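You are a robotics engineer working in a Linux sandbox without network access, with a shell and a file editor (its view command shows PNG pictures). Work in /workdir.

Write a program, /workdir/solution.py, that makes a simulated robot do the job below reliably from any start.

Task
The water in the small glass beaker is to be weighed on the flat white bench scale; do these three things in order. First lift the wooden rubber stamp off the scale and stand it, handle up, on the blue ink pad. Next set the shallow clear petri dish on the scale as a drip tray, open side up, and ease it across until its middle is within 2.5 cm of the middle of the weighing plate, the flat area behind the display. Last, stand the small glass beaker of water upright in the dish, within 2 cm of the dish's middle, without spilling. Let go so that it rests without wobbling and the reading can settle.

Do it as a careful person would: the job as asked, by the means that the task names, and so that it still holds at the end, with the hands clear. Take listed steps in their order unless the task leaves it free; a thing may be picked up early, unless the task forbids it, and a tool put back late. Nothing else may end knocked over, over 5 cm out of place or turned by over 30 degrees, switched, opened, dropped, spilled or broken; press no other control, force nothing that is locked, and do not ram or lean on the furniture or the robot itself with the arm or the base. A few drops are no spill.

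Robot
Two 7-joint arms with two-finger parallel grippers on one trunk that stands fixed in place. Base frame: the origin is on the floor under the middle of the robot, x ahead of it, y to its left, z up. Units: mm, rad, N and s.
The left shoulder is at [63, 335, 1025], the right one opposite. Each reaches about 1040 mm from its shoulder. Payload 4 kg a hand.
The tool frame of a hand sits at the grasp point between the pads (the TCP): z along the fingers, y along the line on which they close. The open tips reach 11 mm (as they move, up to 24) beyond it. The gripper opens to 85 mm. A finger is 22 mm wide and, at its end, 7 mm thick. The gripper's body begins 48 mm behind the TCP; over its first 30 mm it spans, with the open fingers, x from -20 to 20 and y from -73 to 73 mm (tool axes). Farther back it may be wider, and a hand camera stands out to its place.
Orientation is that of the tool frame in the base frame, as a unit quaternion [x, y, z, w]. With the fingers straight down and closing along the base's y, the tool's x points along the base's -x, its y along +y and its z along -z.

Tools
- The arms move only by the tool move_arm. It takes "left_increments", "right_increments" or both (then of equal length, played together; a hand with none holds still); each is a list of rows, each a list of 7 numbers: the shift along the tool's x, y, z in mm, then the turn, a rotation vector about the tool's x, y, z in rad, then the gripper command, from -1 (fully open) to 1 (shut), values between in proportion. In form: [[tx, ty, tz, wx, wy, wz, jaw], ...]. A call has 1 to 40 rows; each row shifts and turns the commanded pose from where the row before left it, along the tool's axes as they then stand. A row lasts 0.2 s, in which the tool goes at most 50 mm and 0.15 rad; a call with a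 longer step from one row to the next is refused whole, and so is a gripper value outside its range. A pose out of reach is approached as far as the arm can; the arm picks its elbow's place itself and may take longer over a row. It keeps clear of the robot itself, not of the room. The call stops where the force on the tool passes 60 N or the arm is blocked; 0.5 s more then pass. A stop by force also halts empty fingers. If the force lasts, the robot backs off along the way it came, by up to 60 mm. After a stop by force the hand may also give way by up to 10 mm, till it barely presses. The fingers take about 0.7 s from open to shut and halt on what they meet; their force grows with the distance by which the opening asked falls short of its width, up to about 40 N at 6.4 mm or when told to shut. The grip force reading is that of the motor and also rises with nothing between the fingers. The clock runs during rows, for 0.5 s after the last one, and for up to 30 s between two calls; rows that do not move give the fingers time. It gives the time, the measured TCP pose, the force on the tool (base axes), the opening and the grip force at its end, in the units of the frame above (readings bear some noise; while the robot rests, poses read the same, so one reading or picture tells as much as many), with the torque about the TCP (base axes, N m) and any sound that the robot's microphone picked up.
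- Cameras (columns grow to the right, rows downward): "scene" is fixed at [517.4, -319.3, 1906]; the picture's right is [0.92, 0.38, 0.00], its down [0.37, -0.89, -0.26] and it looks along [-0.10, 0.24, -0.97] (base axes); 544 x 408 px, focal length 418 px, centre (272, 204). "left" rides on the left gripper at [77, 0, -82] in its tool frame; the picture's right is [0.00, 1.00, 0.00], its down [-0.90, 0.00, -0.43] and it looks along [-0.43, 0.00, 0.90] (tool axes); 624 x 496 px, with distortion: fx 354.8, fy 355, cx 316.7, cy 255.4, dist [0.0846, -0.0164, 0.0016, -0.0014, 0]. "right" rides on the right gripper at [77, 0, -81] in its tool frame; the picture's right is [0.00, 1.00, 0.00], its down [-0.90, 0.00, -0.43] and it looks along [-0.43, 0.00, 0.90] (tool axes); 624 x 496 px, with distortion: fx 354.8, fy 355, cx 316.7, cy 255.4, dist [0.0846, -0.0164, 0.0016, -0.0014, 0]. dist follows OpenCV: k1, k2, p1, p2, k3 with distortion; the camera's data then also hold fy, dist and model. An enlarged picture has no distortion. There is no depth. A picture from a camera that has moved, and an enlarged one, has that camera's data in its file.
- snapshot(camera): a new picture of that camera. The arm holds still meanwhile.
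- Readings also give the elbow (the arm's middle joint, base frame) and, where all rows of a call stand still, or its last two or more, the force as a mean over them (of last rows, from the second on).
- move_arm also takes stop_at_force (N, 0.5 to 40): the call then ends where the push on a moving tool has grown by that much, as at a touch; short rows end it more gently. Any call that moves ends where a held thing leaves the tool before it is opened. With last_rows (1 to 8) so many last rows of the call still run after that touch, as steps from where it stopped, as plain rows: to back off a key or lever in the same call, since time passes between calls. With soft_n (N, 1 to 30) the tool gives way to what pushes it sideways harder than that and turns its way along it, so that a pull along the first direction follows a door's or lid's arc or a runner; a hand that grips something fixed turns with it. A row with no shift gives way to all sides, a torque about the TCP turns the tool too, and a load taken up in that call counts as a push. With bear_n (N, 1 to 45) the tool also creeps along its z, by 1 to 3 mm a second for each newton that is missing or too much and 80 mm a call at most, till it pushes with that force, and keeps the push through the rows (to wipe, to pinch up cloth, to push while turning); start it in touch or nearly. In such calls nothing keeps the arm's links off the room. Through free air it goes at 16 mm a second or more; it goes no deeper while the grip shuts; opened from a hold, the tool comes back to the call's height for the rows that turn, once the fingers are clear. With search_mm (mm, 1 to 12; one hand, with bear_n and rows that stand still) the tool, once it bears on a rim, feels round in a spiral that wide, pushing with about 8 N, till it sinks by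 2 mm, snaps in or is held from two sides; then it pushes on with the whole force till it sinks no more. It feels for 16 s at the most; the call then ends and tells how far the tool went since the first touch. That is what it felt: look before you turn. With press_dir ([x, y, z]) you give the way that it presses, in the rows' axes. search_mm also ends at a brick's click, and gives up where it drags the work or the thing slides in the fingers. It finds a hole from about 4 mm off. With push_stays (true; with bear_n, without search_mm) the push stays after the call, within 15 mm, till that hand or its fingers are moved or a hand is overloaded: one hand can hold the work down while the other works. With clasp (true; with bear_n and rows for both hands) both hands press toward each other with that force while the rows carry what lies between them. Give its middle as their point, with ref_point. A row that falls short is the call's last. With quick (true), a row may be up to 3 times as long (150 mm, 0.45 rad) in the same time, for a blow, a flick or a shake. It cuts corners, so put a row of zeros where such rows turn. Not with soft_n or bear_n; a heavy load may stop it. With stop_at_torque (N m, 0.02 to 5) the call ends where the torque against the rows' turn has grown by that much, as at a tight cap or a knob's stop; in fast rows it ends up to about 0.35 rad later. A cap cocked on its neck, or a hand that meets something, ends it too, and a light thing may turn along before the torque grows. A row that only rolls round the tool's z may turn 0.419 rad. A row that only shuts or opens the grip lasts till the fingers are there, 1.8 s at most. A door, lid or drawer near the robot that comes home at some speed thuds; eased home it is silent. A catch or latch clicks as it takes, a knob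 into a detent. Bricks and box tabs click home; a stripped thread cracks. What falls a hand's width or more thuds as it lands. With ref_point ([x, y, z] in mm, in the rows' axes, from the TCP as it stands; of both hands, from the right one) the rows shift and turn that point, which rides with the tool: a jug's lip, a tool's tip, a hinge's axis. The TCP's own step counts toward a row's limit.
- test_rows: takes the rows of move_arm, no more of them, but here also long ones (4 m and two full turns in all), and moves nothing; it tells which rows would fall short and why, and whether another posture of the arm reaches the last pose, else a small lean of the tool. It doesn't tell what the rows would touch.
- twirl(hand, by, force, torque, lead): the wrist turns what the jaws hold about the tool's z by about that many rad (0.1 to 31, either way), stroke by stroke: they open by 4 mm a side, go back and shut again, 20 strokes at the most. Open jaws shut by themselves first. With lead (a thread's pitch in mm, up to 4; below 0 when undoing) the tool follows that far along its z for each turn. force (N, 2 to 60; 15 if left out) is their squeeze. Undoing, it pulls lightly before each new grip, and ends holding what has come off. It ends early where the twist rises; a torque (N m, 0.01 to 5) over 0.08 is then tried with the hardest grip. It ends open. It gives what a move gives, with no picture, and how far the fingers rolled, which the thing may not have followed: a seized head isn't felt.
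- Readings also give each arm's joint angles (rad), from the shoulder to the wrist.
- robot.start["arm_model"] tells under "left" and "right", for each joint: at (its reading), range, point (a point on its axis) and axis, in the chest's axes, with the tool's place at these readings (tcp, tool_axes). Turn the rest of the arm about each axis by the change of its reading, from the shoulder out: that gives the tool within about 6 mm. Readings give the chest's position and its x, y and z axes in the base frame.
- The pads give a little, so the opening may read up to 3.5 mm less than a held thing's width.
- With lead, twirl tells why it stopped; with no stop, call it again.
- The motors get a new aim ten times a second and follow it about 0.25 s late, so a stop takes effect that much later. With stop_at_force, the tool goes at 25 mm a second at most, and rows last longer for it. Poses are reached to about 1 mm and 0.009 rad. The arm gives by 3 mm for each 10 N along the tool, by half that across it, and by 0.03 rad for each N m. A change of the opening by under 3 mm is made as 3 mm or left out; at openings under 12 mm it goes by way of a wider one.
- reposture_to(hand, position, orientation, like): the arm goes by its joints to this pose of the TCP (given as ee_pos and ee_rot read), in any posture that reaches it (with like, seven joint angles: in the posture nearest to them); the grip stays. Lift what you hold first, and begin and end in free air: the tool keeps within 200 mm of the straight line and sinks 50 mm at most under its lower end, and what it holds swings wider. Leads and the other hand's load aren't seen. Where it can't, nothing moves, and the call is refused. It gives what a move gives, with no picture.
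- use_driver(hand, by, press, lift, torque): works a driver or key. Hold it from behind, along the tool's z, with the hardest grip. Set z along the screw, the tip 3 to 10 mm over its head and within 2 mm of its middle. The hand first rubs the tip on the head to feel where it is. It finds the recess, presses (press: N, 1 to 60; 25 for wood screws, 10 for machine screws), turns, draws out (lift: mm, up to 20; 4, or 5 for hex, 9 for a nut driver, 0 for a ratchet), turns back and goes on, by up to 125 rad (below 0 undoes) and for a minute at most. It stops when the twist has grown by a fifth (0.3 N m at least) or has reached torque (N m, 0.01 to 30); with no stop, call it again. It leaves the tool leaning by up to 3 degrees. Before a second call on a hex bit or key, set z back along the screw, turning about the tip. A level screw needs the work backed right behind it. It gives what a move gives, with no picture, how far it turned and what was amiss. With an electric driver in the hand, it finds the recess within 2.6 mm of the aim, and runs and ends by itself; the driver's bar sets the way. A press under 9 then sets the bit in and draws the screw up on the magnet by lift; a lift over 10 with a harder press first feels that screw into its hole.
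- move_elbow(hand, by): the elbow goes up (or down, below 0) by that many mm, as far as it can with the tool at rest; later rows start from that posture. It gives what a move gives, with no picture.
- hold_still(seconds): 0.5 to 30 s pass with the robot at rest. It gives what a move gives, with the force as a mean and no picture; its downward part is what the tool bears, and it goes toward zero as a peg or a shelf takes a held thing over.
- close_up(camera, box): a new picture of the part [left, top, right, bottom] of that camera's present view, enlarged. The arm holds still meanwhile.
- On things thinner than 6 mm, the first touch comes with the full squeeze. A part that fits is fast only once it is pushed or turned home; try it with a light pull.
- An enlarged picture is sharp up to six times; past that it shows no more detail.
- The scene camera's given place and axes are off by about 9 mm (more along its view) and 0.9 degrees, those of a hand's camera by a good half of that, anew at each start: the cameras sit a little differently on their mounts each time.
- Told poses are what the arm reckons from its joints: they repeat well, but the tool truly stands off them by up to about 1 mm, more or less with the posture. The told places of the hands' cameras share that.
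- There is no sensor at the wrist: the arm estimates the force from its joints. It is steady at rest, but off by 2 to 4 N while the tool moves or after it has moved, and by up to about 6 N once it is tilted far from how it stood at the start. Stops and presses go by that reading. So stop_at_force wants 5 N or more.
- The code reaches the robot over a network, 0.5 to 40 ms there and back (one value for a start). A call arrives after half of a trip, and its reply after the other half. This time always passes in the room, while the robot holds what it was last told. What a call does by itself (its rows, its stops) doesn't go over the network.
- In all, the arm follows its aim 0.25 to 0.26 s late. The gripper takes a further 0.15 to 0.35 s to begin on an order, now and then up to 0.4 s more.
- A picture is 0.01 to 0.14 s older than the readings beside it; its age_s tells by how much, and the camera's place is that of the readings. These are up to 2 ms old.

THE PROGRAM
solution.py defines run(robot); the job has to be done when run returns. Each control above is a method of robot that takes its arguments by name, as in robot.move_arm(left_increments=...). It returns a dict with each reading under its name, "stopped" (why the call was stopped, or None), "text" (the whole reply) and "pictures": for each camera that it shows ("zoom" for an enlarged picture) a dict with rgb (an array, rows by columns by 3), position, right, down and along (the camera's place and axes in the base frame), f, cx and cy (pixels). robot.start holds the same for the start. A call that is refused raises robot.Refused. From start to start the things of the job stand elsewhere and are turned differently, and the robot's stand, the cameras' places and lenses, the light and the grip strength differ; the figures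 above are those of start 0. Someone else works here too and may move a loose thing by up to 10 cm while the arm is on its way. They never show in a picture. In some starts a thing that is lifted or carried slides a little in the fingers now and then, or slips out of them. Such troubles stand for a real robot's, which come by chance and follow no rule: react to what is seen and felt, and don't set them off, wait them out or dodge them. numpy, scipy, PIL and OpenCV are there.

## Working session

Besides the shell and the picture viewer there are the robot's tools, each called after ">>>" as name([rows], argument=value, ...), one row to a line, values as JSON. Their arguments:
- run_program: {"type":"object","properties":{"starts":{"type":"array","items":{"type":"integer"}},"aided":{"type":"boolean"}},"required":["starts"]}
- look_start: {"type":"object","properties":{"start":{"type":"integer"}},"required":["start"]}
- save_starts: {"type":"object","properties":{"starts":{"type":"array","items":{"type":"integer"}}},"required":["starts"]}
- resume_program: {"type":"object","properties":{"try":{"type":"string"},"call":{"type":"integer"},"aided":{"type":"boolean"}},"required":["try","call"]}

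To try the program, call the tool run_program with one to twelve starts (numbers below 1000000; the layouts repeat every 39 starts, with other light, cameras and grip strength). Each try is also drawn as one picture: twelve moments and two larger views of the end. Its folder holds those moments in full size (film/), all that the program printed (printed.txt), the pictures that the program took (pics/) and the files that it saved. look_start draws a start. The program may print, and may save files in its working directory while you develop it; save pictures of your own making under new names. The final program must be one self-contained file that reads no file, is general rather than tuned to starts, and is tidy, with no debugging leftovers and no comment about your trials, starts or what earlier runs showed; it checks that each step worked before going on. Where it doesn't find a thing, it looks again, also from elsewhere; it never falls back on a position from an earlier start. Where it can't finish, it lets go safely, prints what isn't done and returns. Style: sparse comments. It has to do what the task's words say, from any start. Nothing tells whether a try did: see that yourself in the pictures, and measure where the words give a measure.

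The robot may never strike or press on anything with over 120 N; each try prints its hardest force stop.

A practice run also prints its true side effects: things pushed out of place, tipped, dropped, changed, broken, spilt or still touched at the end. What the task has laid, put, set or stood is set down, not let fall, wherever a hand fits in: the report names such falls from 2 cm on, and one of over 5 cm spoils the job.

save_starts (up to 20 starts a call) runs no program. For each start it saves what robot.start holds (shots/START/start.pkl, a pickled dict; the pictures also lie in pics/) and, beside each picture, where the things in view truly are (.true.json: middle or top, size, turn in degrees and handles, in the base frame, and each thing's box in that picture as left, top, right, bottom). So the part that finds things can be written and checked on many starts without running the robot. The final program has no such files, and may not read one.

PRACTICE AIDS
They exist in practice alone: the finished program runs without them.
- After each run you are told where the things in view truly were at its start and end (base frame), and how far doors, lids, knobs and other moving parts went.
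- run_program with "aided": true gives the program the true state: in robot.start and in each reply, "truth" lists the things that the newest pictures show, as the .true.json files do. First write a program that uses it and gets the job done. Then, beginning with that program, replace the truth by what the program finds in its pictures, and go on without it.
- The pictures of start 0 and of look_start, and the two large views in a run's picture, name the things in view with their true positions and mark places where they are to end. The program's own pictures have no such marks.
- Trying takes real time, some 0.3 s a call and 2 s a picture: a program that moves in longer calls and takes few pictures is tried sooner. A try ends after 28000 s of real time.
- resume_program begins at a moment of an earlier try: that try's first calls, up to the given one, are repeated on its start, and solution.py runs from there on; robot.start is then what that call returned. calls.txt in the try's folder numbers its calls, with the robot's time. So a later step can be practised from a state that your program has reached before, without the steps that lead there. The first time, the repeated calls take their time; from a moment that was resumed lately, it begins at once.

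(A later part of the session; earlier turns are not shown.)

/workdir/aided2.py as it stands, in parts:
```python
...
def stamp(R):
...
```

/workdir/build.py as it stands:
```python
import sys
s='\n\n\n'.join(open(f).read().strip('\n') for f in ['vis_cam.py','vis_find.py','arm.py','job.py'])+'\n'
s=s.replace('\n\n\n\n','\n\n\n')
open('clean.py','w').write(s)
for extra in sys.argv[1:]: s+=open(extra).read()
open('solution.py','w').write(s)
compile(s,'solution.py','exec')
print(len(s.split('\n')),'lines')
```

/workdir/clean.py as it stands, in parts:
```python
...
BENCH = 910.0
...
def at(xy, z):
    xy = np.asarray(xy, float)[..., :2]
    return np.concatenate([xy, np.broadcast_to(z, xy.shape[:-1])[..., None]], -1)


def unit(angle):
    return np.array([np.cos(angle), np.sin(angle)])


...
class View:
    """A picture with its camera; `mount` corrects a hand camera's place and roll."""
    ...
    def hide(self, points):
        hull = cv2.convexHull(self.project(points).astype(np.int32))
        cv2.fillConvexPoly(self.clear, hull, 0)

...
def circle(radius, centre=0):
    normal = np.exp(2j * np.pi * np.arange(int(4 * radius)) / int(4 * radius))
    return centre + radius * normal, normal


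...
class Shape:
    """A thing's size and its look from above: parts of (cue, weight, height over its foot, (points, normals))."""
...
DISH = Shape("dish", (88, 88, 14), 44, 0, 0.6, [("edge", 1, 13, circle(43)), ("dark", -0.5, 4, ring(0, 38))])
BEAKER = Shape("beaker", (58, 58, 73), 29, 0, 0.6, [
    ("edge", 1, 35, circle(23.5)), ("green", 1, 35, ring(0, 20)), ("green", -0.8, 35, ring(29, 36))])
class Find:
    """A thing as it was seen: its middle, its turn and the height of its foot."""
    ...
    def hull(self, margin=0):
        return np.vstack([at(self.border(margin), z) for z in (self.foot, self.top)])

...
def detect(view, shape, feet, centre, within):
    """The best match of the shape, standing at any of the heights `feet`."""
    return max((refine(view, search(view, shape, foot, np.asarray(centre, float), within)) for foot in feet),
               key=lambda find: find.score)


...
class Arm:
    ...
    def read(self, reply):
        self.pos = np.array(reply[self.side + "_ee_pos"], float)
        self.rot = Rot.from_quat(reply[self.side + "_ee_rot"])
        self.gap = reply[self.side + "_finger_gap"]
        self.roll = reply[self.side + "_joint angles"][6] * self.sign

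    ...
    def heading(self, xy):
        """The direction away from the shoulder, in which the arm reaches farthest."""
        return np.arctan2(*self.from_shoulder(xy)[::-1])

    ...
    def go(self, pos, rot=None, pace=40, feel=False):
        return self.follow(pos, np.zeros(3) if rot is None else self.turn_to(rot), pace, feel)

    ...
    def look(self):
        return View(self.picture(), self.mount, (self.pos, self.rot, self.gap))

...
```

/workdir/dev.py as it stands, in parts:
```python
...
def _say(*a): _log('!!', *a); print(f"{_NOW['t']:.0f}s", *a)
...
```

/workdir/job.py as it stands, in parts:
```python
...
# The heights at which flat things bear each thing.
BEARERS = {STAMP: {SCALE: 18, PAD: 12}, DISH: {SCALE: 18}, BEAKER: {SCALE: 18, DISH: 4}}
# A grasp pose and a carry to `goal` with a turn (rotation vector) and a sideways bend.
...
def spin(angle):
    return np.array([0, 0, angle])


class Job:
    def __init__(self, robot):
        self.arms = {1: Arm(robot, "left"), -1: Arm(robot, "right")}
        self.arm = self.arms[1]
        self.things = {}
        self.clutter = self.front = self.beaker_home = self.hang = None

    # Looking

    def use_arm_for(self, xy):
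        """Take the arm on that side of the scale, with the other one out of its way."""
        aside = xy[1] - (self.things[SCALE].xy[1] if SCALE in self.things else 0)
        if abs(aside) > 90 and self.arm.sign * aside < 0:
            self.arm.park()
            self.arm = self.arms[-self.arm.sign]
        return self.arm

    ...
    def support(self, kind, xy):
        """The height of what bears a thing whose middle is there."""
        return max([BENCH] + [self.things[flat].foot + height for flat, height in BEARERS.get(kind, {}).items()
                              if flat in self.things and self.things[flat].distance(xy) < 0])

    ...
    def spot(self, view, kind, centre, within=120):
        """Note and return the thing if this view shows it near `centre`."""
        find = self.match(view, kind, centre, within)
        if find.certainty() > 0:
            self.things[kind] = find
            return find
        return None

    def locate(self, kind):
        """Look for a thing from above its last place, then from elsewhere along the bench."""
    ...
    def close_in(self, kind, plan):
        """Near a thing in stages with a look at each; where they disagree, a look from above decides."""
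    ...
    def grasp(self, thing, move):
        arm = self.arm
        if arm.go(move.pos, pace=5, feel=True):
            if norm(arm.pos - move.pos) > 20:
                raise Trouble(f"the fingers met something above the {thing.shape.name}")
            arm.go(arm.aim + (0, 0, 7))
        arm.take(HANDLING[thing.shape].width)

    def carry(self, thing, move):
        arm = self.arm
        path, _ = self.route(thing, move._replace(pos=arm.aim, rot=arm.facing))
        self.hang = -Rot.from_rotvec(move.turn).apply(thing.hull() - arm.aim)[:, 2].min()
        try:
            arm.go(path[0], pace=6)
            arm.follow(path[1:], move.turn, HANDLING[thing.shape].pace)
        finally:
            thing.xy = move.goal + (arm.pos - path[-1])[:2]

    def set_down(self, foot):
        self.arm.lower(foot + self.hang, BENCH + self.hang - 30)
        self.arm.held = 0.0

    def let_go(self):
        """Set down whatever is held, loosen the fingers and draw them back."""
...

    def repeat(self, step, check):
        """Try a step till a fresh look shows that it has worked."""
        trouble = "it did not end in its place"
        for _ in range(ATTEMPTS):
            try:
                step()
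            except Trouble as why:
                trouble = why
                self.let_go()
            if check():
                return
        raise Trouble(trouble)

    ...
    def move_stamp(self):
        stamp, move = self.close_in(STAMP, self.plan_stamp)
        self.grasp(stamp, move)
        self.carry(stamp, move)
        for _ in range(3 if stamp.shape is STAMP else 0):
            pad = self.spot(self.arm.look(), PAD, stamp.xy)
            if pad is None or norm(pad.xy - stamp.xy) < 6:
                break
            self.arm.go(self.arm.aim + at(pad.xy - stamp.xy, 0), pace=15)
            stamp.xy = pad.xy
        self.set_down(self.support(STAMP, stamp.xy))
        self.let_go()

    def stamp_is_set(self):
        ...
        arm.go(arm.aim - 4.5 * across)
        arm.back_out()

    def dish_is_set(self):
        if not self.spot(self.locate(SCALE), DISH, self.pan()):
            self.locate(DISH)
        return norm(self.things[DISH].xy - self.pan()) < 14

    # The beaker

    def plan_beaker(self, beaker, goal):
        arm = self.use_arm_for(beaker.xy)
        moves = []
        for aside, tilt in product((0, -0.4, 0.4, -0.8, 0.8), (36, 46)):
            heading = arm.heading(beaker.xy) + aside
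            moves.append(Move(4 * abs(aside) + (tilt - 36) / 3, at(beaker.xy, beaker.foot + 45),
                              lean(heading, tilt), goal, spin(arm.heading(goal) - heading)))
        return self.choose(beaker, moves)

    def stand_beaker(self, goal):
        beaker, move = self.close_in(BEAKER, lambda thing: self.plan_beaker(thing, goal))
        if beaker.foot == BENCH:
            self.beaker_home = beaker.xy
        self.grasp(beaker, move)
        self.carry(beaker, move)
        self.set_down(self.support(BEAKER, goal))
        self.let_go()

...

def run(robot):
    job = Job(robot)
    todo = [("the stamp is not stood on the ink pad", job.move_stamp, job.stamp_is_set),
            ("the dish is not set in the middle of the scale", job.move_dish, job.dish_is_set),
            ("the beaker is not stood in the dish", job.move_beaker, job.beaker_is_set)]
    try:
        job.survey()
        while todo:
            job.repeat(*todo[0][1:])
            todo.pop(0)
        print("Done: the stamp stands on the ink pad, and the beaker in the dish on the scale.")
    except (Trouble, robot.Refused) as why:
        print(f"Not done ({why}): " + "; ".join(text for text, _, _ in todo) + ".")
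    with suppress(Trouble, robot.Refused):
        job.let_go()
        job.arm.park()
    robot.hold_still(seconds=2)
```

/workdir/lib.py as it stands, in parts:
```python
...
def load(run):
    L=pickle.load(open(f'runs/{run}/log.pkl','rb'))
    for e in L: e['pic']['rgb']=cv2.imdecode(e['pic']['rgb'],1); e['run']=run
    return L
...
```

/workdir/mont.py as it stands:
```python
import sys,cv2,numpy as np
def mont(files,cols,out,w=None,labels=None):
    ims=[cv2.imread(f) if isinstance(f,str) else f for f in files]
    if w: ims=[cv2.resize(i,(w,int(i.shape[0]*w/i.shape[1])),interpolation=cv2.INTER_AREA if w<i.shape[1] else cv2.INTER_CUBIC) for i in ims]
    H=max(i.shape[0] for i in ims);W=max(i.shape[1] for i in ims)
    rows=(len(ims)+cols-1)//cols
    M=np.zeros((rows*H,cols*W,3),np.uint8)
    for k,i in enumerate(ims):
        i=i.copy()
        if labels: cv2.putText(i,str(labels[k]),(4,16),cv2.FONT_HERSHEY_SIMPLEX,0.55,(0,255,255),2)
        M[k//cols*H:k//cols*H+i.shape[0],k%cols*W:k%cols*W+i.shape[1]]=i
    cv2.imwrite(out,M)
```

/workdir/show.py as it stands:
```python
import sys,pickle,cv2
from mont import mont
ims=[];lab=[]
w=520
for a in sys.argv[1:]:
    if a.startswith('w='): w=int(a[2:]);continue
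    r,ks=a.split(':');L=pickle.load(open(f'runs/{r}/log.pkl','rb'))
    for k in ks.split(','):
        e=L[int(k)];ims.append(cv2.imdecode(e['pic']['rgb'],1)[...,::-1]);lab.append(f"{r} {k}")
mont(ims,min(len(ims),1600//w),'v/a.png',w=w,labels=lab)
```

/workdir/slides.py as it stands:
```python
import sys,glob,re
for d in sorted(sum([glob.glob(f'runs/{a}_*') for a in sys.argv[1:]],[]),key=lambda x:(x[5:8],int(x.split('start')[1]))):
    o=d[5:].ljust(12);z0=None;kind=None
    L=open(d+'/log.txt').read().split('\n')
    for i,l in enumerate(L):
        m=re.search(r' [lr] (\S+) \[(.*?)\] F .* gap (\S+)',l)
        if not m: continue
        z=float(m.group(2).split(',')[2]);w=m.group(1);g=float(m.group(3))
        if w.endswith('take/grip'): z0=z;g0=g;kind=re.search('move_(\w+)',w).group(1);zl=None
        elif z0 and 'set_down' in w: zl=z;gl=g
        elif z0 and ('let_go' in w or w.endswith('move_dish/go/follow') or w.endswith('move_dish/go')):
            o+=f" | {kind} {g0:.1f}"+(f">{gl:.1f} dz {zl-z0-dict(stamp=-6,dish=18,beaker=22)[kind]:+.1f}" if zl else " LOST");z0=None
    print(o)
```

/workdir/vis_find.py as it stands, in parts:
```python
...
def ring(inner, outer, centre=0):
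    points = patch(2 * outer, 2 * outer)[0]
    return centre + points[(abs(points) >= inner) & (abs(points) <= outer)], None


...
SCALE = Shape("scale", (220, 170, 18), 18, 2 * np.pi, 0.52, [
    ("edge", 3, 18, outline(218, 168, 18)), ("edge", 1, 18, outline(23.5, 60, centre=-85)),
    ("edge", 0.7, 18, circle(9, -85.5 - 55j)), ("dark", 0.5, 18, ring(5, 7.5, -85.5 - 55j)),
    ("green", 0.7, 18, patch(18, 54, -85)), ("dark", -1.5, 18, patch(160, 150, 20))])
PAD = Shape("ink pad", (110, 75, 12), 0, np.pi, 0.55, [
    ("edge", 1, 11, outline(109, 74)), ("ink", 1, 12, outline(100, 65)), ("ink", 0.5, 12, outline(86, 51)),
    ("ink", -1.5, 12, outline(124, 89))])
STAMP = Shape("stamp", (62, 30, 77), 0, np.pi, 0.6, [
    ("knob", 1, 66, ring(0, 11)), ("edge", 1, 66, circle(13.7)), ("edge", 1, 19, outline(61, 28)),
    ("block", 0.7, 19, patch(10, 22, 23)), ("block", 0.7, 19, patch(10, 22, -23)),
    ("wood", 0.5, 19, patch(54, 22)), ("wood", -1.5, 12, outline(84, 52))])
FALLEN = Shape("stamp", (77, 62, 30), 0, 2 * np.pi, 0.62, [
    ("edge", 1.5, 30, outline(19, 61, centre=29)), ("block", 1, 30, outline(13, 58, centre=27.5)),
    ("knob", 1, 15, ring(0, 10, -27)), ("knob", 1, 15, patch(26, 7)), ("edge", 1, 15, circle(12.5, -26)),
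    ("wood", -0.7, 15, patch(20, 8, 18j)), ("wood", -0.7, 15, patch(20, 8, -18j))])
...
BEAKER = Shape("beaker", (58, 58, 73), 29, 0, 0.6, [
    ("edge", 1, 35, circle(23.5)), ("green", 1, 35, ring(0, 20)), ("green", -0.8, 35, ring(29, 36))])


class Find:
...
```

>>> run_program(starts=[3,20,29,100,101,102,103,104], aided=true)

```text
start 3: the program ran to its end; ended at 170 s after 95 calls; force stops 0; side effects: none; picture: runs/016_start3/film.png
truly, at the start (base frame, mm): rubber stamp middle [573.0, 51.0, 966.0], turned 174.0 degrees; ink pad middle [558.0, -352.0, 916.0], turned 152.0 degrees; petri dish middle [551.0, 273.0, 917.0], turned -62.0 degrees; bench scale pan top [638.0, 50.0, 928.0], turned -90.0 degrees; small beaker middle [708.0, 185.0, 947.0], turned -83.0 degrees; bench scale tare button middle [534.0, -5.0, 929.0], slid to -0.0 (shut 0.0, open 2.0); bench scale middle [620.0, 50.0, 919.0], turned -90.0 degrees
truly, at the end (base frame, mm): rubber stamp middle [558.0, -351.0, 960.0], turned 150.0 degrees; ink pad middle [558.0, -352.0, 916.0], turned 152.0 degrees; petri dish middle [639.0, 49.0, 935.0], turned -79.0 degrees; bench scale pan top [638.0, 50.0, 928.0], turned -90.0 degrees; small beaker middle [639.0, 50.0, 969.0], turned -50.0 degrees; bench scale tare button middle [534.0, -5.0, 929.0], slid to -0.0 (shut 0.0, open 2.0); bench scale middle [620.0, 50.0, 919.0], turned -90.0 degrees; long wing bolt middle [806.0, -270.0, 965.0], turned 152.0 degrees
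truly, parts that move: bench scale tare button slides from 0 (shut) to 2 (open) mm: -0 at the start, -0 to -0 on the way, -0 at the end
Done: the stamp stands on the ink pad, and the beaker in the dish on the scale.

start 20: the program ran to its end; ended at 190 s after 117 calls; force stops 0; side effects: none; picture: runs/016_start20/film.png
truly, at the start (base frame, mm): rubber stamp middle [580.0, -98.0, 966.0], turned -27.0 degrees; ink pad middle [528.0, -254.0, 916.0], turned -66.0 degrees; petri dish middle [528.0, 167.0, 917.0], turned -40.0 degrees; bench scale pan top [588.0, -50.0, 928.0], turned -90.0 degrees; small beaker middle [666.0, 131.0, 947.0], turned 178.0 degrees; bench scale tare button middle [484.0, -105.0, 929.0], slid to -0.0 (shut 0.0, open 2.0); bench scale middle [570.0, -50.0, 919.0], turned -90.0 degrees; sieve lid middle [630.0, 394.0, 972.0], turned -90.0 degrees; test sieve middle [630.0, 394.0, 944.0], turned -122.0 degrees; long wing bolt middle [755.0, -187.0, 965.0], turned -70.0 degrees; sieve pan middle [630.0, 394.0, 920.0], turned -90.0 degrees; long wing bolt middle [755.0, -248.0, 965.0], turned 4.0 degrees; long wing bolt middle [756.0, -314.0, 965.0], turned 78.0 degrees; long bolt tray middle [785.0, -280.0, 918.0], turned -90.0 degrees; long wing bolt middle [814.0, -311.0, 965.0], turned 115.0 degrees
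truly, at the end (base frame, mm): rubber stamp middle [529.0, -255.0, 960.0], turned -68.0 degrees; ink pad middle [528.0, -254.0, 916.0], turned -66.0 degrees; petri dish middle [590.0, -52.0, 935.0], turned -51.0 degrees; bench scale pan top [588.0, -50.0, 928.0], turned -90.0 degrees; small beaker middle [591.0, -52.0, 969.0], turned 160.0 degrees; sieve lid middle [630.0, 394.0, 972.0], turned -90.0 degrees; test sieve middle [630.0, 394.0, 944.0], turned -122.0 degrees; bench scale tare button middle [484.0, -105.0, 929.0], slid to -0.0 (shut 0.0, open 2.0); sieve pan middle [630.0, 394.0, 920.0], turned -90.0 degrees; bench scale middle [570.0, -50.0, 919.0], turned -90.0 degrees; long wing bolt middle [755.0, -187.0, 965.0], turned -70.0 degrees
truly, parts that move: bench scale tare button slides from 0 (shut) to 2 (open) mm: -0 at the start, -0 to -0 on the way, -0 at the end
104s trouble: the thing slipped out of the fingers @ move_dish/_carry/carry/follow
Done: the stamp stands on the ink pad, and the beaker in the dish on the scale.

start 29: the program ran to its end; ended at 267 s after 157 calls; force stops 0; side effects: none; picture: runs/016_start29/film.png
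truly, at the start (base frame, mm): rubber stamp middle [632.0, -11.0, 966.0], turned 59.0 degrees; ink pad middle [583.0, -396.0, 916.0], turned 166.0 degrees; petri dish middle [505.0, 213.0, 917.0], turned 132.0 degrees; bench scale pan top [588.0, 0.0, 928.0], turned -90.0 degrees; small beaker middle [667.0, 154.0, 947.0], turned -6.0 degrees; bench scale tare button middle [484.0, -55.0, 929.0], slid to -0.0 (shut 0.0, open 2.0); bench scale middle [570.0, 0.0, 919.0], turned -90.0 degrees; long wing bolt middle [755.0, -137.0, 965.0], turned -70.0 degrees; long wing bolt middle [755.0, -198.0, 965.0], turned 4.0 degrees; long wing bolt middle [756.0, -264.0, 965.0], turned 78.0 degrees; long wing bolt middle [756.0, -320.0, 965.0], turned 152.0 degrees; long wing bolt middle [815.0, -134.0, 965.0], turned -33.0 degrees; long wing bolt middle [815.0, -201.0, 965.0], turned 41.0 degrees; long bolt tray middle [785.0, -230.0, 918.0], turned -90.0 degrees; long wing bolt middle [814.0, -261.0, 965.0], turned 115.0 degrees; long wing bolt middle [814.0, -322.0, 965.0], turned -171.0 degrees
truly, at the end (base frame, mm): rubber stamp middle [581.0, -394.0, 960.0], turned 118.0 degrees; ink pad middle [582.0, -397.0, 916.0], turned 166.0 degrees; petri dish middle [590.0, 1.0, 935.0], turned 108.0 degrees; bench scale pan top [588.0, -1.0, 928.0], turned -90.0 degrees; small beaker middle [592.0, 1.0, 969.0], turned -22.0 degrees; sieve lid middle [630.0, 444.0, 972.0], turned -90.0 degrees; test sieve middle [630.0, 444.0, 944.0], turned -122.0 degrees; sieve pan middle [630.0, 444.0, 920.0], turned -90.0 degrees; bench scale tare button middle [484.0, -56.0, 929.0], slid to -0.0 (shut 0.0, open 2.0); long wing bolt middle [756.0, -320.0, 965.0], turned 152.0 degrees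; long wing bolt middle [756.0, -264.0, 965.0], turned 78.0 degrees; long wing bolt middle [755.0, -198.0, 965.0], turned 4.0 degrees; soil core middle [762.0, -452.0, 939.0], turned -105.0 degrees; bench scale middle [570.0, -1.0, 919.0], turned -90.0 degrees; long wing bolt middle [755.0, -137.0, 965.0], turned -70.0 degrees; long wing bolt middle [814.0, -322.0, 965.0], turned -171.0 degrees
truly, parts that move: bench scale tare button slides from 0 (shut) to 2 (open) mm: -0 at the start, -0 to -0 on the way, -0 at the end
72s trouble: the thing slipped out of the fingers @ move_stamp/_carry/carry/follow
184s trouble: the thing slipped out of the fingers @ move_dish/_carry/carry/follow
Done: the stamp stands on the ink pad, and the beaker in the dish on the scale.

start 100: the program ran to its end; ended at 169 s after 97 calls; force stops 0; side effects: none; picture: runs/016_start100/film.png
truly, at the start (base frame, mm): rubber stamp middle [647.0, -28.0, 966.0], turned -125.0 degrees; ink pad middle [597.0, -411.0, 916.0], turned 117.0 degrees; petri dish middle [507.0, 178.0, 917.0], turned 164.0 degrees; bench scale pan top [588.0, 0.0, 928.0], turned -90.0 degrees; small beaker middle [654.0, 240.0, 947.0], turned 67.0 degrees; bench scale tare button middle [484.0, -55.0, 929.0], slid to -0.0 (shut 0.0, open 2.0); bench scale middle [570.0, 0.0, 919.0], turned -90.0 degrees; long wing bolt middle [755.0, -137.0, 965.0], turned -70.0 degrees; long wing bolt middle [755.0, -197.0, 965.0], turned 4.0 degrees; long wing bolt middle [756.0, -264.0, 965.0], turned 78.0 degrees; long wing bolt middle [756.0, -320.0, 965.0], turned 152.0 degrees; long wing bolt middle [815.0, -134.0, 965.0], turned -33.0 degrees; long wing bolt middle [815.0, -201.0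, 965.0], turned 41.0 degrees; long bolt tray middle [785.0, -230.0, 918.0], turned -90.0 degrees; long wing bolt middle [814.0, -261.0, 965.0], turned 115.0 degrees; long wing bolt middle [814.0, -322.0, 965.0], turned -171.0 degrees
truly, at the end (base frame, mm): rubber stamp middle [595.0, -407.0, 960.0], turned -62.0 degrees; ink pad middle [597.0, -411.0, 916.0], turned 117.0 degrees; petri dish middle [589.0, 1.0, 935.0], turned 156.0 degrees; bench scale pan top [588.0, 0.0, 928.0], turned -90.0 degrees; small beaker middle [591.0, 1.0, 969.0], turned 21.0 degrees; sieve lid middle [630.0, 444.0, 972.0], turned -90.0 degrees; test sieve middle [630.0, 444.0, 944.0], turned -122.0 degrees; sieve pan middle [630.0, 444.0, 920.0], turned -90.0 degrees; bench scale tare button middle [484.0, -55.0, 929.0], slid to -0.0 (shut 0.0, open 2.0); long wing bolt middle [756.0, -320.0, 965.0], turned 152.0 degrees; long wing bolt middle [756.0, -264.0, 965.0], turned 78.0 degrees; long wing bolt middle [755.0, -197.0, 965.0], turned 4.0 degrees; soil core middle [762.0, -452.0, 939.0], turned -105.0 degrees; bench scale middle [570.0, 0.0, 919.0], turned -90.0 degrees; long wing bolt middle [755.0, -137.0, 965.0], turned -70.0 degrees
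truly, parts that move: bench scale tare button slides from 0 (shut) to 2 (open) mm: -0 at the start, -0 to -0 on the way, -0 at the end
Done: the stamp stands on the ink pad, and the beaker in the dish on the scale.

start 101: the program ran to its end; ended at 167 s after 98 calls; force stops 0; side effects: none; picture: runs/016_start101/film.png
truly, at the start (base frame, mm): rubber stamp middle [653.0, -27.0, 966.0], turned 84.0 degrees; ink pad middle [512.0, -245.0, 916.0], turned 142.0 degrees; petri dish middle [542.0, 120.0, 917.0], turned -10.0 degrees; bench scale pan top [588.0, -50.0, 928.0], turned -90.0 degrees; small beaker middle [644.0, 119.0, 947.0], turned -84.0 degrees; bench scale tare button middle [484.0, -105.0, 929.0], slid to -0.0 (shut 0.0, open 2.0); bench scale middle [570.0, -50.0, 919.0], turned -90.0 degrees; sieve lid middle [630.0, 394.0, 972.0], turned -90.0 degrees; test sieve middle [630.0, 394.0, 944.0], turned -122.0 degrees; sieve pan middle [630.0, 394.0, 920.0], turned -90.0 degrees; long wing bolt middle [755.0, -187.0, 965.0], turned -70.0 degrees; long wing bolt middle [755.0, -247.0, 965.0], turned 4.0 degrees; long wing bolt middle [756.0, -314.0, 965.0], turned 78.0 degrees; long wing bolt middle [756.0, -370.0, 965.0], turned 152.0 degrees
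truly, at the end (base frame, mm): rubber stamp middle [513.0, -248.0, 960.0], turned 141.0 degrees; ink pad middle [512.0, -245.0, 916.0], turned 142.0 degrees; petri dish middle [592.0, -50.0, 935.0], turned -21.0 degrees; bench scale pan top [588.0, -50.0, 928.0], turned -90.0 degrees; small beaker middle [593.0, -49.0, 969.0], turned -99.0 degrees; bench scale tare button middle [484.0, -105.0, 929.0], slid to -0.0 (shut 0.0, open 2.0); long wing bolt middle [756.0, -314.0, 965.0], turned 78.0 degrees; long wing bolt middle [756.0, -370.0, 965.0], turned 152.0 degrees; bench scale middle [570.0, -50.0, 919.0], turned -90.0 degrees; long wing bolt middle [755.0, -247.0, 965.0], turned 4.0 degrees; long wing bolt middle [755.0, -187.0, 965.0], turned -70.0 degrees; soil core middle [762.0, -502.0, 939.0], turned -105.0 degrees
truly, parts that move: bench scale tare button slides from 0 (shut) to 2 (open) mm: -0 at the start, -0 to -0 on the way, -0 at the end
Done: the stamp stands on the ink pad, and the beaker in the dish on the scale.

start 102: the program ran to its end; ended at 168 s after 95 calls; force stops 0; side effects: none; picture: runs/016_start102/film.png
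truly, at the start (base frame, mm): rubber stamp middle [665.0, 36.0, 966.0], turned 178.0 degrees; ink pad middle [679.0, -224.0, 916.0], turned 106.0 degrees; petri dish middle [574.0, 205.0, 917.0], turned 163.0 degrees; bench scale pan top [638.0, 0.0, 928.0], turned -90.0 degrees; small beaker middle [697.0, 161.0, 947.0], turned -71.0 degrees; bench scale tare button middle [534.0, -55.0, 929.0], slid to -0.0 (shut 0.0, open 2.0); bench scale middle [620.0, 0.0, 919.0], turned -90.0 degrees; long wing bolt middle [805.0, -137.0, 965.0], turned -70.0 degrees; long wing bolt middle [805.0, -198.0, 965.0], turned 4.0 degrees; long wing bolt middle [806.0, -264.0, 965.0], turned 78.0 degrees; long wing bolt middle [806.0, -320.0, 965.0], turned 152.0 degrees
truly, at the end (base frame, mm): rubber stamp middle [676.0, -226.0, 960.0], turned 105.0 degrees; ink pad middle [679.0, -224.0, 916.0], turned 106.0 degrees; petri dish middle [636.0, 3.0, 935.0], turned 141.0 degrees; bench scale pan top [638.0, 0.0, 928.0], turned -90.0 degrees; small beaker middle [637.0, 5.0, 969.0], turned -86.0 degrees; sieve lid middle [680.0, 444.0, 972.0], turned -90.0 degrees; test sieve middle [680.0, 444.0, 944.0], turned -122.0 degrees; sieve pan middle [680.0, 444.0, 920.0], turned -90.0 degrees; bench scale tare button middle [534.0, -55.0, 929.0], slid to -0.0 (shut 0.0, open 2.0); long wing bolt middle [806.0, -320.0, 965.0], turned 152.0 degrees; long wing bolt middle [806.0, -264.0, 965.0], turned 78.0 degrees
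truly, parts that move: bench scale tare button slides from 0 (shut) to 2 (open) mm: -0 at the start, -0 to -0 on the way, -0 at the end
Done: the stamp stands on the ink pad, and the beaker in the dish on the scale.

start 103: the program ran to its end; ended at 168 s after 95 calls; force stops 0; side effects: none; picture: runs/016_start103/film.png
truly, at the start (base frame, mm): rubber stamp middle [550.0, -100.0, 966.0], turned 62.0 degrees; ink pad middle [612.0, -235.0, 916.0], turned -44.0 degrees; petri dish middle [519.0, 156.0, 917.0], turned -162.0 degrees; bench scale pan top [588.0, -50.0, 928.0], turned -90.0 degrees; small beaker middle [621.0, 136.0, 947.0], turned 179.0 degrees; bench scale tare button middle [484.0, -105.0, 929.0], slid to -0.0 (shut 0.0, open 2.0); bench scale middle [570.0, -50.0, 919.0], turned -90.0 degrees; sieve lid middle [630.0, 394.0, 972.0], turned -90.0 degrees
truly, at the end (base frame, mm): rubber stamp middle [611.0, -234.0, 960.0], turned 136.0 degrees; ink pad middle [612.0, -235.0, 916.0], turned -44.0 degrees; petri dish middle [593.0, -52.0, 935.0], turned -171.0 degrees; bench scale pan top [588.0, -50.0, 928.0], turned -90.0 degrees; small beaker middle [596.0, -51.0, 969.0], turned 162.0 degrees; sieve lid middle [630.0, 394.0, 972.0], turned -90.0 degrees; test sieve middle [630.0, 394.0, 944.0], turned -122.0 degrees; sieve pan middle [630.0, 394.0, 920.0], turned -90.0 degrees; bench scale tare button middle [484.0, -105.0, 929.0], slid to -0.0 (shut 0.0, open 2.0); long wing bolt middle [756.0, -314.0, 965.0], turned 78.0 degrees; long wing bolt middle [756.0, -370.0, 965.0], turned 152.0 degrees; bench scale middle [570.0, -50.0, 919.0], turned -90.0 degrees; long wing bolt middle [755.0, -247.0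, 965.0], turned 4.0 degrees; long wing bolt middle [755.0, -187.0, 965.0], turned -70.0 degrees
truly, parts that move: bench scale tare button slides from 0 (shut) to 2 (open) mm: -0 at the start, -0 to -0 on the way, -0 at the end
Done: the stamp stands on the ink pad, and the beaker in the dish on the scale.

start 104: the program ran to its end; ended at 178 s after 105 calls; force stops 0; side effects: none; picture: runs/016_start104/film.png
truly, at the start (base frame, mm): rubber stamp middle [552.0, 1.0, 966.0], turned -62.0 degrees; ink pad middle [541.0, -383.0, 916.0], turned -148.0 degrees; petri dish middle [552.0, 226.0, 917.0], turned -92.0 degrees; bench scale pan top [588.0, 0.0, 928.0], turned -90.0 degrees; small beaker middle [668.0, 229.0, 947.0], turned -94.0 degrees; bench scale tare button middle [484.0, -55.0, 929.0], slid to -0.0 (shut 0.0, open 2.0); bench scale middle [570.0, 0.0, 919.0], turned -90.0 degrees; long wing bolt middle [755.0, -137.0, 965.0], turned -70.0 degrees; long wing bolt middle [755.0, -198.0, 965.0], turned 4.0 degrees; long wing bolt middle [756.0, -264.0, 965.0], turned 78.0 degrees; long wing bolt middle [756.0, -320.0, 965.0], turned 152.0 degrees; long wing bolt middle [815.0, -134.0, 965.0], turned -33.0 degrees; long wing bolt middle [815.0, -201.0, 965.0], turned 41.0 degrees; long bolt tray middle [785.0, -230.0, 918.0], turned -90.0 degrees; long wing bolt middle [814.0, -261.0, 965.0], turned 115.0 degrees; long wing bolt middle [814.0, -322.0, 965.0], turned -171.0 degrees
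truly, at the end (base frame, mm): rubber stamp middle [540.0, -383.0, 960.0], turned -148.0 degrees; ink pad middle [541.0, -383.0, 916.0], turned -148.0 degrees; petri dish middle [586.0, 2.0, 935.0], turned -108.0 degrees; bench scale pan top [588.0, 0.0, 928.0], turned -90.0 degrees; small beaker middle [588.0, 3.0, 969.0], turned -117.0 degrees; sieve lid middle [630.0, 444.0, 972.0], turned -90.0 degrees; test sieve middle [630.0, 444.0, 944.0], turned -122.0 degrees; sieve pan middle [630.0, 444.0, 920.0], turned -90.0 degrees; bench scale tare button middle [484.0, -55.0, 929.0], slid to -0.0 (shut 0.0, open 2.0); long wing bolt middle [756.0, -320.0, 965.0], turned 152.0 degrees; long wing bolt middle [756.0, -264.0, 965.0], turned 78.0 degrees; long wing bolt middle [755.0, -198.0, 965.0], turned 4.0 degrees; soil core middle [762.0, -452.0, 939.0], turned -105.0 degrees; bench scale middle [570.0, 0.0, 919.0], turned -90.0 degrees; long wing bolt middle [755.0, -137.0, 965.0], turned -70.0 degrees; long wing bolt middle [814.0, -322.0, 965.0], turned -171.0 degrees
truly, parts that move: bench scale tare button slides from 0 (shut) to 2 (open) mm: -0 at the start, -0 to -0 on the way, -0 at the end
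Done: the stamp stands on the ink pad, and the beaker in the dish on the scale.
```

```bash
cd /workdir && python slides.py 016 2>/dev/null; python - <<'E'
import pickle
for s in (3,100):
    L=pickle.load(open(f'runs/016_start{s}/log.pkl','rb'))
    print([(i,e['tag'][-8:],e['truth']['beaker']['centre'],e['truth']['beaker']['tilt']) for i,e in enumerate(L) if e['gap']<60 and e['gap']>45])
E
python show.py 016_start3:-9,-8,-5 016_start100:-8,-4,-2
```

```text
016_start3   | stamp 28.8>28.4 dz -5.9 | dish 5.6>5.6 dz -0.2 | beaker 54.0>53.6 dz +0.5
016_start20  | stamp 29.1>29.1 dz +0.1 | dish 4.0 LOST | dish 3.2>3.2 dz +3.5 | beaker 54.0>54.0 dz +0.0
016_start29  | stamp 28.3 LOST | stamp 61.9>61.9 dz +5.8 | stamp 61.9>61.9 dz +22.0 | dish 6.1 LOST | dish 5.5>5.1 dz -0.3 | beaker 52.1>51.7 dz +0.1
016_start100 | stamp 28.4>28.4 dz +6.0 | dish 5.6>5.6 dz -0.1 | beaker 54.1>54.1 dz +0.5
016_start101 | stamp 28.9>28.9 dz +0.0 | dish 3.9>3.1 dz +0.1 | beaker 52.8>50.4 dz +3.1
016_start102 | stamp 29.0>29.0 dz +0.0 | dish 5.6>5.6 dz +0.2 | beaker 55.1>54.8 dz +0.2
016_start103 | stamp 29.3>29.3 dz -0.3 | dish 4.9>4.9 dz +0.2 | beaker 54.7>54.7 dz +0.3
016_start104 | stamp 29.1>29.1 dz +0.3 | dish 4.7>4.7 dz -0.3 | beaker 54.2>53.9 dz +0.5
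[(19, 'r/_carry', [708.0, 185.0, 947.0], 0), (20, 'r/_carry', [639.0, 51.0, 1000.0], 0), (21, 'r/_carry', [638.0, 42.0, 1001.0], 0), (22, 'r/_carry', [647.0, 64.0, 1001.0], 0), (23, 'r/_carry', [619.0, 35.0, 1000.0], 0), (24, 'r/_carry', [670.0, 47.0, 1000.0], 0), (25, 'r/_carry', [569.0, 48.0, 1000.0], 0), (26, 'aker/_sd', [639.0, 50.0, 969.0], 0)]
[(19, 'r/_carry', [654.0, 239.0, 947.0], 0), (20, 'r/_carry', [591.0, 1.0, 1001.0], 0), (21, 'r/_carry', [588.0, 8.0, 1001.0], 0), (22, 'r/_carry', [583.0, -14.0, 1001.0], 0), (23, 'r/_carry', [596.0, 25.0, 1000.0], 0), (24, 'r/_carry', [591.0, 41.0, 1001.0], 0), (25, 'r/_carry', [557.0, -61.0, 1001.0], 0), (26, 'aker/_sd', [590.0, 0.0, 969.0], 0)]
```

View /workdir/v/a.png

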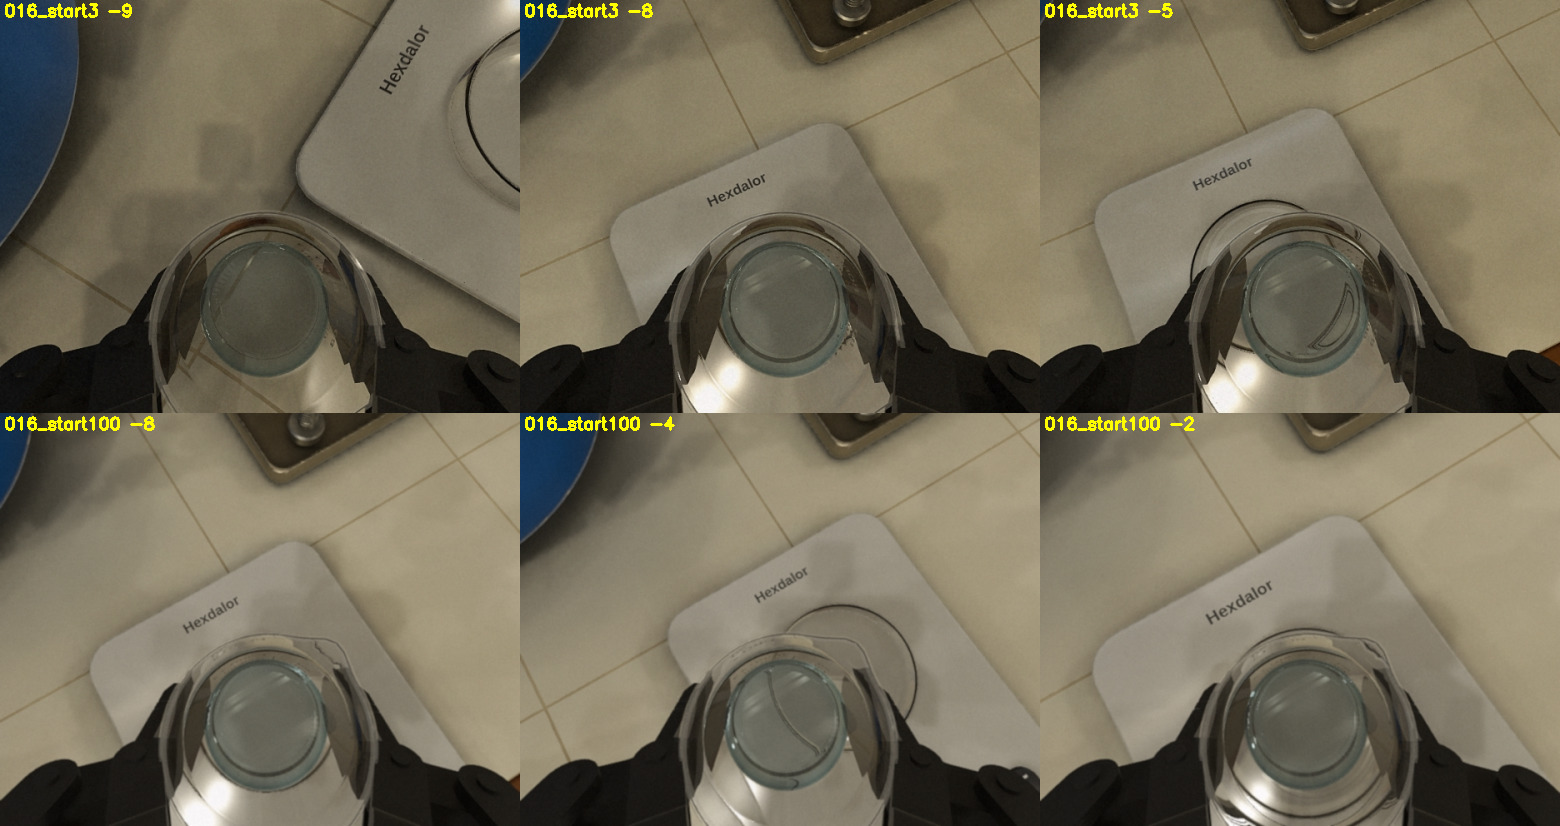

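```bash
cd /workdir && cat lib.py | head -40; cat > t_h.py <<'E'
import glob,pickle,cv2,numpy as np
from clean import *
np.set_printoptions(precision=1,suppress=True)
def view(e):
    p=dict(e['pic']);p['rgb']=cv2.imdecode(p['rgb'],1)
    return View(p,e['mount'],(e['pos'],Rot.from_quat(e['quat']),e['gap']))
for d in sorted(glob.glob('runs/016*')):
    L=pickle.load(open(d+'/log.pkl','rb'))
    H=[e for e in L if 45<e['gap']<60 and '_carry' in e['tag'] and 'beaker' in e['tag']]
    o=''
    for k,e in enumerate(H[1:]):
        T=e['truth'];v=view(e);foot=e['pos'][2]-45
        b=detect(v,BEAKER,[foot],e['pos'][:2],16)
        if k in(0,5): o+=f" B {b.score:.2f} err{b.xy-T['beaker']['centre'][:2]} off{b.xy-e['pos'][:2]} tilt {T['beaker']['tilt']} dz {T['beaker']['centre'][2]-37-foot:.0f}"
        v.hide(Find(BEAKER,b.xy,0,foot,1).hull(3))
        dd=detect(v,DISH,[928],T['dish']['centre'][:2],100)
        rel=np.subtract(T['dish']['centre'][:2],b.xy)
        ax=Rot.from_quat(e['quat']).apply([0,0,1])[:2];ax/=norm(ax)
        if k>3: o+=f" D[{rel@ax:.0f},{np.cross(at(ax,0),at(rel,0))[2]:.0f}] {dd.score:.2f} err{dd.xy-T['dish']['centre'][:2]}"
    print(d[9:],o)
E
python t_h.py; for d in runs/008* runs/009* runs/010* runs/013* runs/015* runs/016*; do tail -8 $d/log.txt | grep "match dish\|match beaker" | tail -2 | grep -o "score [0-9.]*" | cut -c7- | tr '\n' '/'; echo -n " "; done
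```

```text
import pickle,glob,time,sys
exec(open('vis_cam.py').read()+'\n'+open('vis_find.py').read())
from mont import mont
np.set_printoptions(precision=2,suppress=True,linewidth=170)
_M=pickle.load(open('mounts.pkl','rb'))
def load(run):
    L=pickle.load(open(f'runs/{run}/log.pkl','rb'))
    for e in L: e['pic']['rgb']=cv2.imdecode(e['pic']['rgb'],1); e['run']=run
    return L
def view(e):
    m=e['mount'] if 'mount' in e else _M.get((e['run'],e['cam']),np.zeros(4))
    return View(e['pic'],np.zeros(4) if m is None else m,(e['pos'],Rot.from_quat(e['quat']),e['gap']))
def draw(v,f,half=90):
    im=np.uint8(v.rgb[...,::-1]).copy();im=cv2.resize(im,None,fx=2,fy=2)
    for cue,w,z,(p,n) in f.shape.parts:
        if cue=='edge':
            for uv in v.project(at(f.point(p),f.foot+z)): cv2.circle(im,tuple((uv*2+.5).astype(int)),1,(0,255,0),-1)
    c=(v.project(at(f.xy,f.foot+10))*2).astype(int);im=cv2.copyMakeBorder(im,400,400,400,400,0)
    c=np.clip(c,0,(1248,992))+400
    return im[c[1]-2*half:c[1]+2*half,c[0]-2*half:c[0]+2*half]
start100  B 0.84 err[-2.4 -0.1] off[-2.9 -0.1] tilt 0 dz -0 D[19,-35] 0.68 err[ 2.5 -1.8] B 0.85 err[ 0.3 -0.9] off[-0.5 -0.9] tilt 0 dz -0 D[-7,70] 0.57 err[2.7 1.7]
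start101  B 0.89 err[1.3 3.1] off[2.2 1.9] tilt 5 dz -2 D[35,7] 0.82 err[ 3.2 -1.1] B 0.87 err[ 0.4 -0.6] off[ 1.1 -1.4] tilt 5 dz -3 D[-24,66] 0.40 err[2.9 2. ]
start102  B 0.81 err[-0.5  1.2] off[-1.8  2.5] tilt 0 dz 0 D[24,-28] 0.71 err[ 0.  -1.3] B 0.82 err[-0.2 -1.2] off[-1.5  0.2] tilt 0 dz -1 D[-49,50] 0.31 err[ 49.7 -53.4]
start103  B 0.81 err[-0.4 -3.1] off[-2.2 -2.6] tilt 0 dz -1 D[-23,-26] 0.43 err[ 47.6 -41.3] B 0.85 err[ 3.7 -5.3] off[ 1.5 -4.7] tilt 0 dz -0 D[-42,62] 0.32 err[ 45.1 -47.3]
start104  B 0.86 err[ 1.2 -1.4] off[0.5 0.2] tilt 0 dz -0 D[-14,-40] 0.29 err[ 33.7 -38.9] B 0.88 err[ 1.6 -0.6] off[0.3 0.6] tilt 1 dz -1 D[9,-71] 0.74 err[ 1.9 -2.3]
start20  B 0.85 err[-0.1 -1.1] off[-1.1  0.7] tilt 0 dz -1 D[31,-23] 0.92 err[ 1.8 -3.8] B 0.87 err[ 1.5 -0. ] off[0.2 1.3] tilt 0 dz -0 D[64,-25] 0.97 err[ 2.5 -0.8]
start29  B 0.85 err[-0.1  0.9] off[ 0.1 -0.1] tilt 0 dz -0 D[29,-26] 0.82 err[ 1.7 -0.2] B 0.82 err[-0.8  0.8] off[-0.  -0.1] tilt 0 dz 0 D[-48,15] 0.40 err[ 46.8 -48. ]
start3  B 0.85 err[-0.5  0.4] off[-0.1  1.1] tilt 0 dz -1 D[-28,-13] 0.42 err[ 48.8 -41. ] B 0.85 err[-1.3 -0.9] off[-1.1 -0.4] tilt 0 dz -1 D[63,34] 0.97 err[0.7 1.6]
0.81/0.84/ 0.80/0.89/ 0.80/0.89/ 0.80/0.85/ 0.78/0.88/ 0.74/0.85/ 0.80/0.86/ 0.79/0.86/ 0.77/0.89/ 0.80/0.87/ 0.79/0.81/ 0.81/0.84/ 0.81/0.87/  0.75/0.86/ 0.83/0.89/ 0.79/0.86/ 0.81/0.89/ 0.81/0.88/ 0.78/0.86/ 0.82/0.86/ 0.80/0.86/ 0.80/0.86/ 0.79/0.87/ 0.82/0.87/ 0.82/0.88/ 0.82/0.87/  0.79/0.88/ 0.64/0.66/ 0.82/0.83/ 0.82/0.86/ 0.77/0.89/ 0.40/0.19/ 0.69/0.71/ 0.80/0.89/ 0.82/0.86/ 0.82/0.88/ 0.80/0.89/ 0.81/0.84/ 0.82/0.87/ 0.82/0.89/ 0.79/0.84/ 
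```

```bash
cd /workdir && cat > t_r.py <<'E'
import glob,pickle,cv2,numpy as np
from clean import *
np.set_printoptions(precision=1,suppress=True)
def view(e):
    p=dict(e['pic']);p['rgb']=cv2.imdecode(p['rgb'],1)
    return View(p,e['mount'],(e['pos'],Rot.from_quat(e['quat']),e['gap']))
R={r:Shape('rim',(58,58,73),29,0,0.5,[('edge',1,72,circle(r))]) for r in (25.5,27)}
out=[]
for d in sorted(glob.glob('runs/009*')+glob.glob('runs/01[0356]*')):
    L=pickle.load(open(d+'/log.pkl','rb'))
    for e in L:
        if not e['tag'].startswith('beaker_is_set'): continue
        T=e['truth']['beaker']
        if T['tilt']>60 or (T['tilt']>5 and e is not L[-1]): continue
        v=view(e);b=detect(v,BEAKER,[932],T['centre'][:2],30);o=f"t{T['tilt']} {b.score:.2f}"
        for r,S in R.items():
            f=detect(v,S,[932],b.xy,25);o+=f" {norm(f.xy-b.xy):.0f}/{f.score:.2f}"
        out.append(o)
print(' | '.join(out))
E
python t_r.py
```

```text
t0 0.89 5/0.85 6/0.74 | t0 0.89 5/0.86 6/0.78 | t0 0.85 6/0.90 6/0.80 | t0 0.88 5/0.86 6/0.79 | t0 0.85 12/0.70 6/0.74 | t0 0.86 5/0.83 8/0.73 | t0 0.86 5/0.86 5/0.79 | t0 0.89 5/0.83 5/0.73 | t0 0.86 5/0.83 2/0.78 | t0 0.82 5/0.84 3/0.84 | t0 0.84 5/0.88 1/0.82 | t0 0.87 5/0.89 6/0.79 | t0 0.86 5/0.86 6/0.78 | t0 0.89 6/0.90 6/0.84 | t0 0.86 6/0.87 6/0.79 | t0 0.89 6/0.85 1/0.80 | t0 0.88 5/0.88 6/0.82 | t0 0.86 6/0.86 4/0.75 | t0 0.86 5/0.83 6/0.75 | t0 0.86 5/0.85 2/0.78 | t0 0.86 6/0.83 7/0.77 | t0 0.87 6/0.86 4/0.80 | t0 0.88 5/0.90 6/0.86 | t0 0.88 4/0.91 5/0.84 | t0 0.87 7/0.84 7/0.78 | t0 0.88 6/0.86 6/0.76 | t39 0.66 16/0.68 17/0.61 | t0 0.85 4/0.76 5/0.73 | t0 0.83 5/0.85 3/0.78 | t0 0.86 5/0.77 5/0.75 | t0 0.82 5/0.65 2/0.72 | t0 0.89 5/0.82 7/0.70 | t17 0.71 12/0.63 11/0.54 | t0 0.89 6/0.85 3/0.78 | t0 0.86 6/0.86 7/0.79 |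 t0 0.88 6/0.85 2/0.80 | t0 0.89 6/0.83 7/0.76 | t0 0.84 5/0.86 1/0.78 | t0 0.87 4/0.89 4/0.87 | t0 0.89 6/0.90 6/0.81 | t0 0.84 8/0.81 7/0.80
```

```bash
cd /workdir && python - <<'E'
s=open('job.py').read()
s=s.replace("""            thing.xy = move.goal + (arm.pos - path[-1])[:2]
""","""            thing.xy = move.goal + (arm.pos - path[-1])[:2]
            thing.foot, thing.yaw = arm.aim[2] - self.hang, thing.yaw + move.turn[2]
""")
s=s.replace("""            self.arm.go(self.arm.aim + at(pad.xy - stamp.xy, 0), pace=15)
            stamp.xy = pad.xy
""","""            self.carry(stamp, move._replace(goal=pad.xy, turn=spin(0), bend=0))
""")
s=s.replace("""        self.clutter = self.front = self.beaker_home = self.hang = None
""","""        self.clutter = self.front = self.beaker_home = self.hang = None
        self.turned_back = False
""")
old=s[s.index("    def dish_is_set"):s.index("    # The beaker\n")]
s=s.replace(old,'''    def look_at_scale(self, *kinds):
        view = self.locate(SCALE)
        for kind in kinds:
            if not self.spot(view, kind, self.pan()):
                view = self.locate(kind)
        return view

    def dish_offset(self):
        return norm(self.things[DISH].xy - self.pan())

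    def dish_is_set(self):
        self.look_at_scale(DISH)
        return self.dish_offset() < 14

''')
old=s[s.index("    def stand_beaker"):s.index("\n\ndef run(")]
s=s.replace(old,'''    def bring_beaker(self, goal):
        beaker, move = self.close_in(BEAKER, lambda thing: self.plan_beaker(thing, goal))
        if beaker.foot == BENCH:
            self.beaker_home = beaker.xy
        self.grasp(beaker, move)
        self.carry(beaker, move)
        return beaker, move

    def move_beaker(self):
        """The beaker hides what is under it, so it halts short of the dish for a last look."""
        if self.dish_offset() > 19:
            if self.things[BEAKER].foot > BENCH:
                self.put_down(self.bring_beaker(self.beaker_home)[0])
            self.repeat(self.move_dish, self.dish_is_set)
        arm, middle = self.use_arm_for(self.things[BEAKER].xy), self.things[DISH].xy
        beaker, move = self.bring_beaker(middle - 60 * unit(arm.heading(middle) - 0.7 * arm.sign))
        view = self.arm.look()
        view.hide(beaker.hull(3))
        if (self.spot(view, DISH, middle) or self.turned_back) and self.dish_offset() <= 19:
            self.carry(beaker, move._replace(goal=self.things[DISH].xy, turn=spin(0), bend=0))
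        else:
            self.turned_back = True
            self.carry(beaker, move._replace(goal=self.beaker_home, turn=-move.turn, bend=-move.bend))
        self.put_down(beaker)

    def beaker_is_set(self):
        view = self.look_at_scale(DISH, BEAKER)
        beaker = self.things[BEAKER]
        mouth = detect(view, MOUTH, [beaker.foot], beaker.xy, 25)
        leans = beaker.score < 0.78 and norm(mouth.xy - beaker.xy) > 9
        return self.dish_offset() <= 19 and norm(beaker.xy - self.things[DISH].xy) < 13 and not leans
''')
s=s.replace('''        self.set_down(self.support(STAMP, stamp.xy))
        self.let_go()
''','''        self.put_down(stamp)
''')
s=s.replace('''    def repeat(self''','''    def put_down(self, thing):
        self.set_down(self.support(BEAKER if thing.shape is BEAKER else STAMP, thing.xy))
        self.let_go()
        thing.foot = self.support(thing.shape, thing.xy)

    def repeat(self''')
s=s.replace('''        self.set_down(self.support(BEAKER if thing.shape is BEAKER else STAMP, thing.xy))
        self.let_go()
        thing.foot = self.support(thing.shape, thing.xy)
''','''        thing.foot = self.support(thing.shape, thing.xy)
        self.set_down(thing.foot)
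        self.let_go()
''')
s=s.replace("BEARERS = {STAMP: {SCALE: 18, PAD: 12}, DISH","BEARERS = {STAMP: {SCALE: 18, PAD: 12}, FALLEN: {SCALE: 18, PAD: 12},\n           DISH")
open('job.py','w').write(s)
s=open('vis_find.py').read()
s=s.replace('''ring(29, 36))])
''','''ring(29, 36))])
MOUTH = Shape("beaker's mouth", (58, 58, 73), 29, 0, 0.5, [("edge", 1, 72, circle(27))])
''')
open('vis_find.py','w').write(s)
E
cat > inj_beaker.py <<'E'


# ---- practice only: leave the dish off the middle without the program knowing ----
_md0 = Job.move_dish
_once = set()
def _rng(s): return np.random.default_rng(int(abs(s.things[PAD].xy[1]) * 1000) % 9973)
def _md(s):
    if 'd' in _once: return _md0(s)
    _once.add('d'); rng = _rng(s)
    off = rng.uniform(14, 50) * unit(rng.uniform(-np.pi, np.pi)); off[1] = np.clip(off[1], -40, 12)
    pan = s.pan; true = pan(); s.pan = lambda: true + off
    try: _md0(s)
    finally: del s.pan
    _say('dish left off by', off); s.things[DISH] = Find(DISH, true, 0, 928, 1); s.skip = True
_dis0 = Job.dish_is_set
def _dis(s):
    if getattr(s, 'skip', False): s.skip = False; return True
    return _dis0(s)
Job.move_dish, Job.dish_is_set = _md, _dis
E
python build.py dev.py inj_beaker.py
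```

```text
986 lines
```

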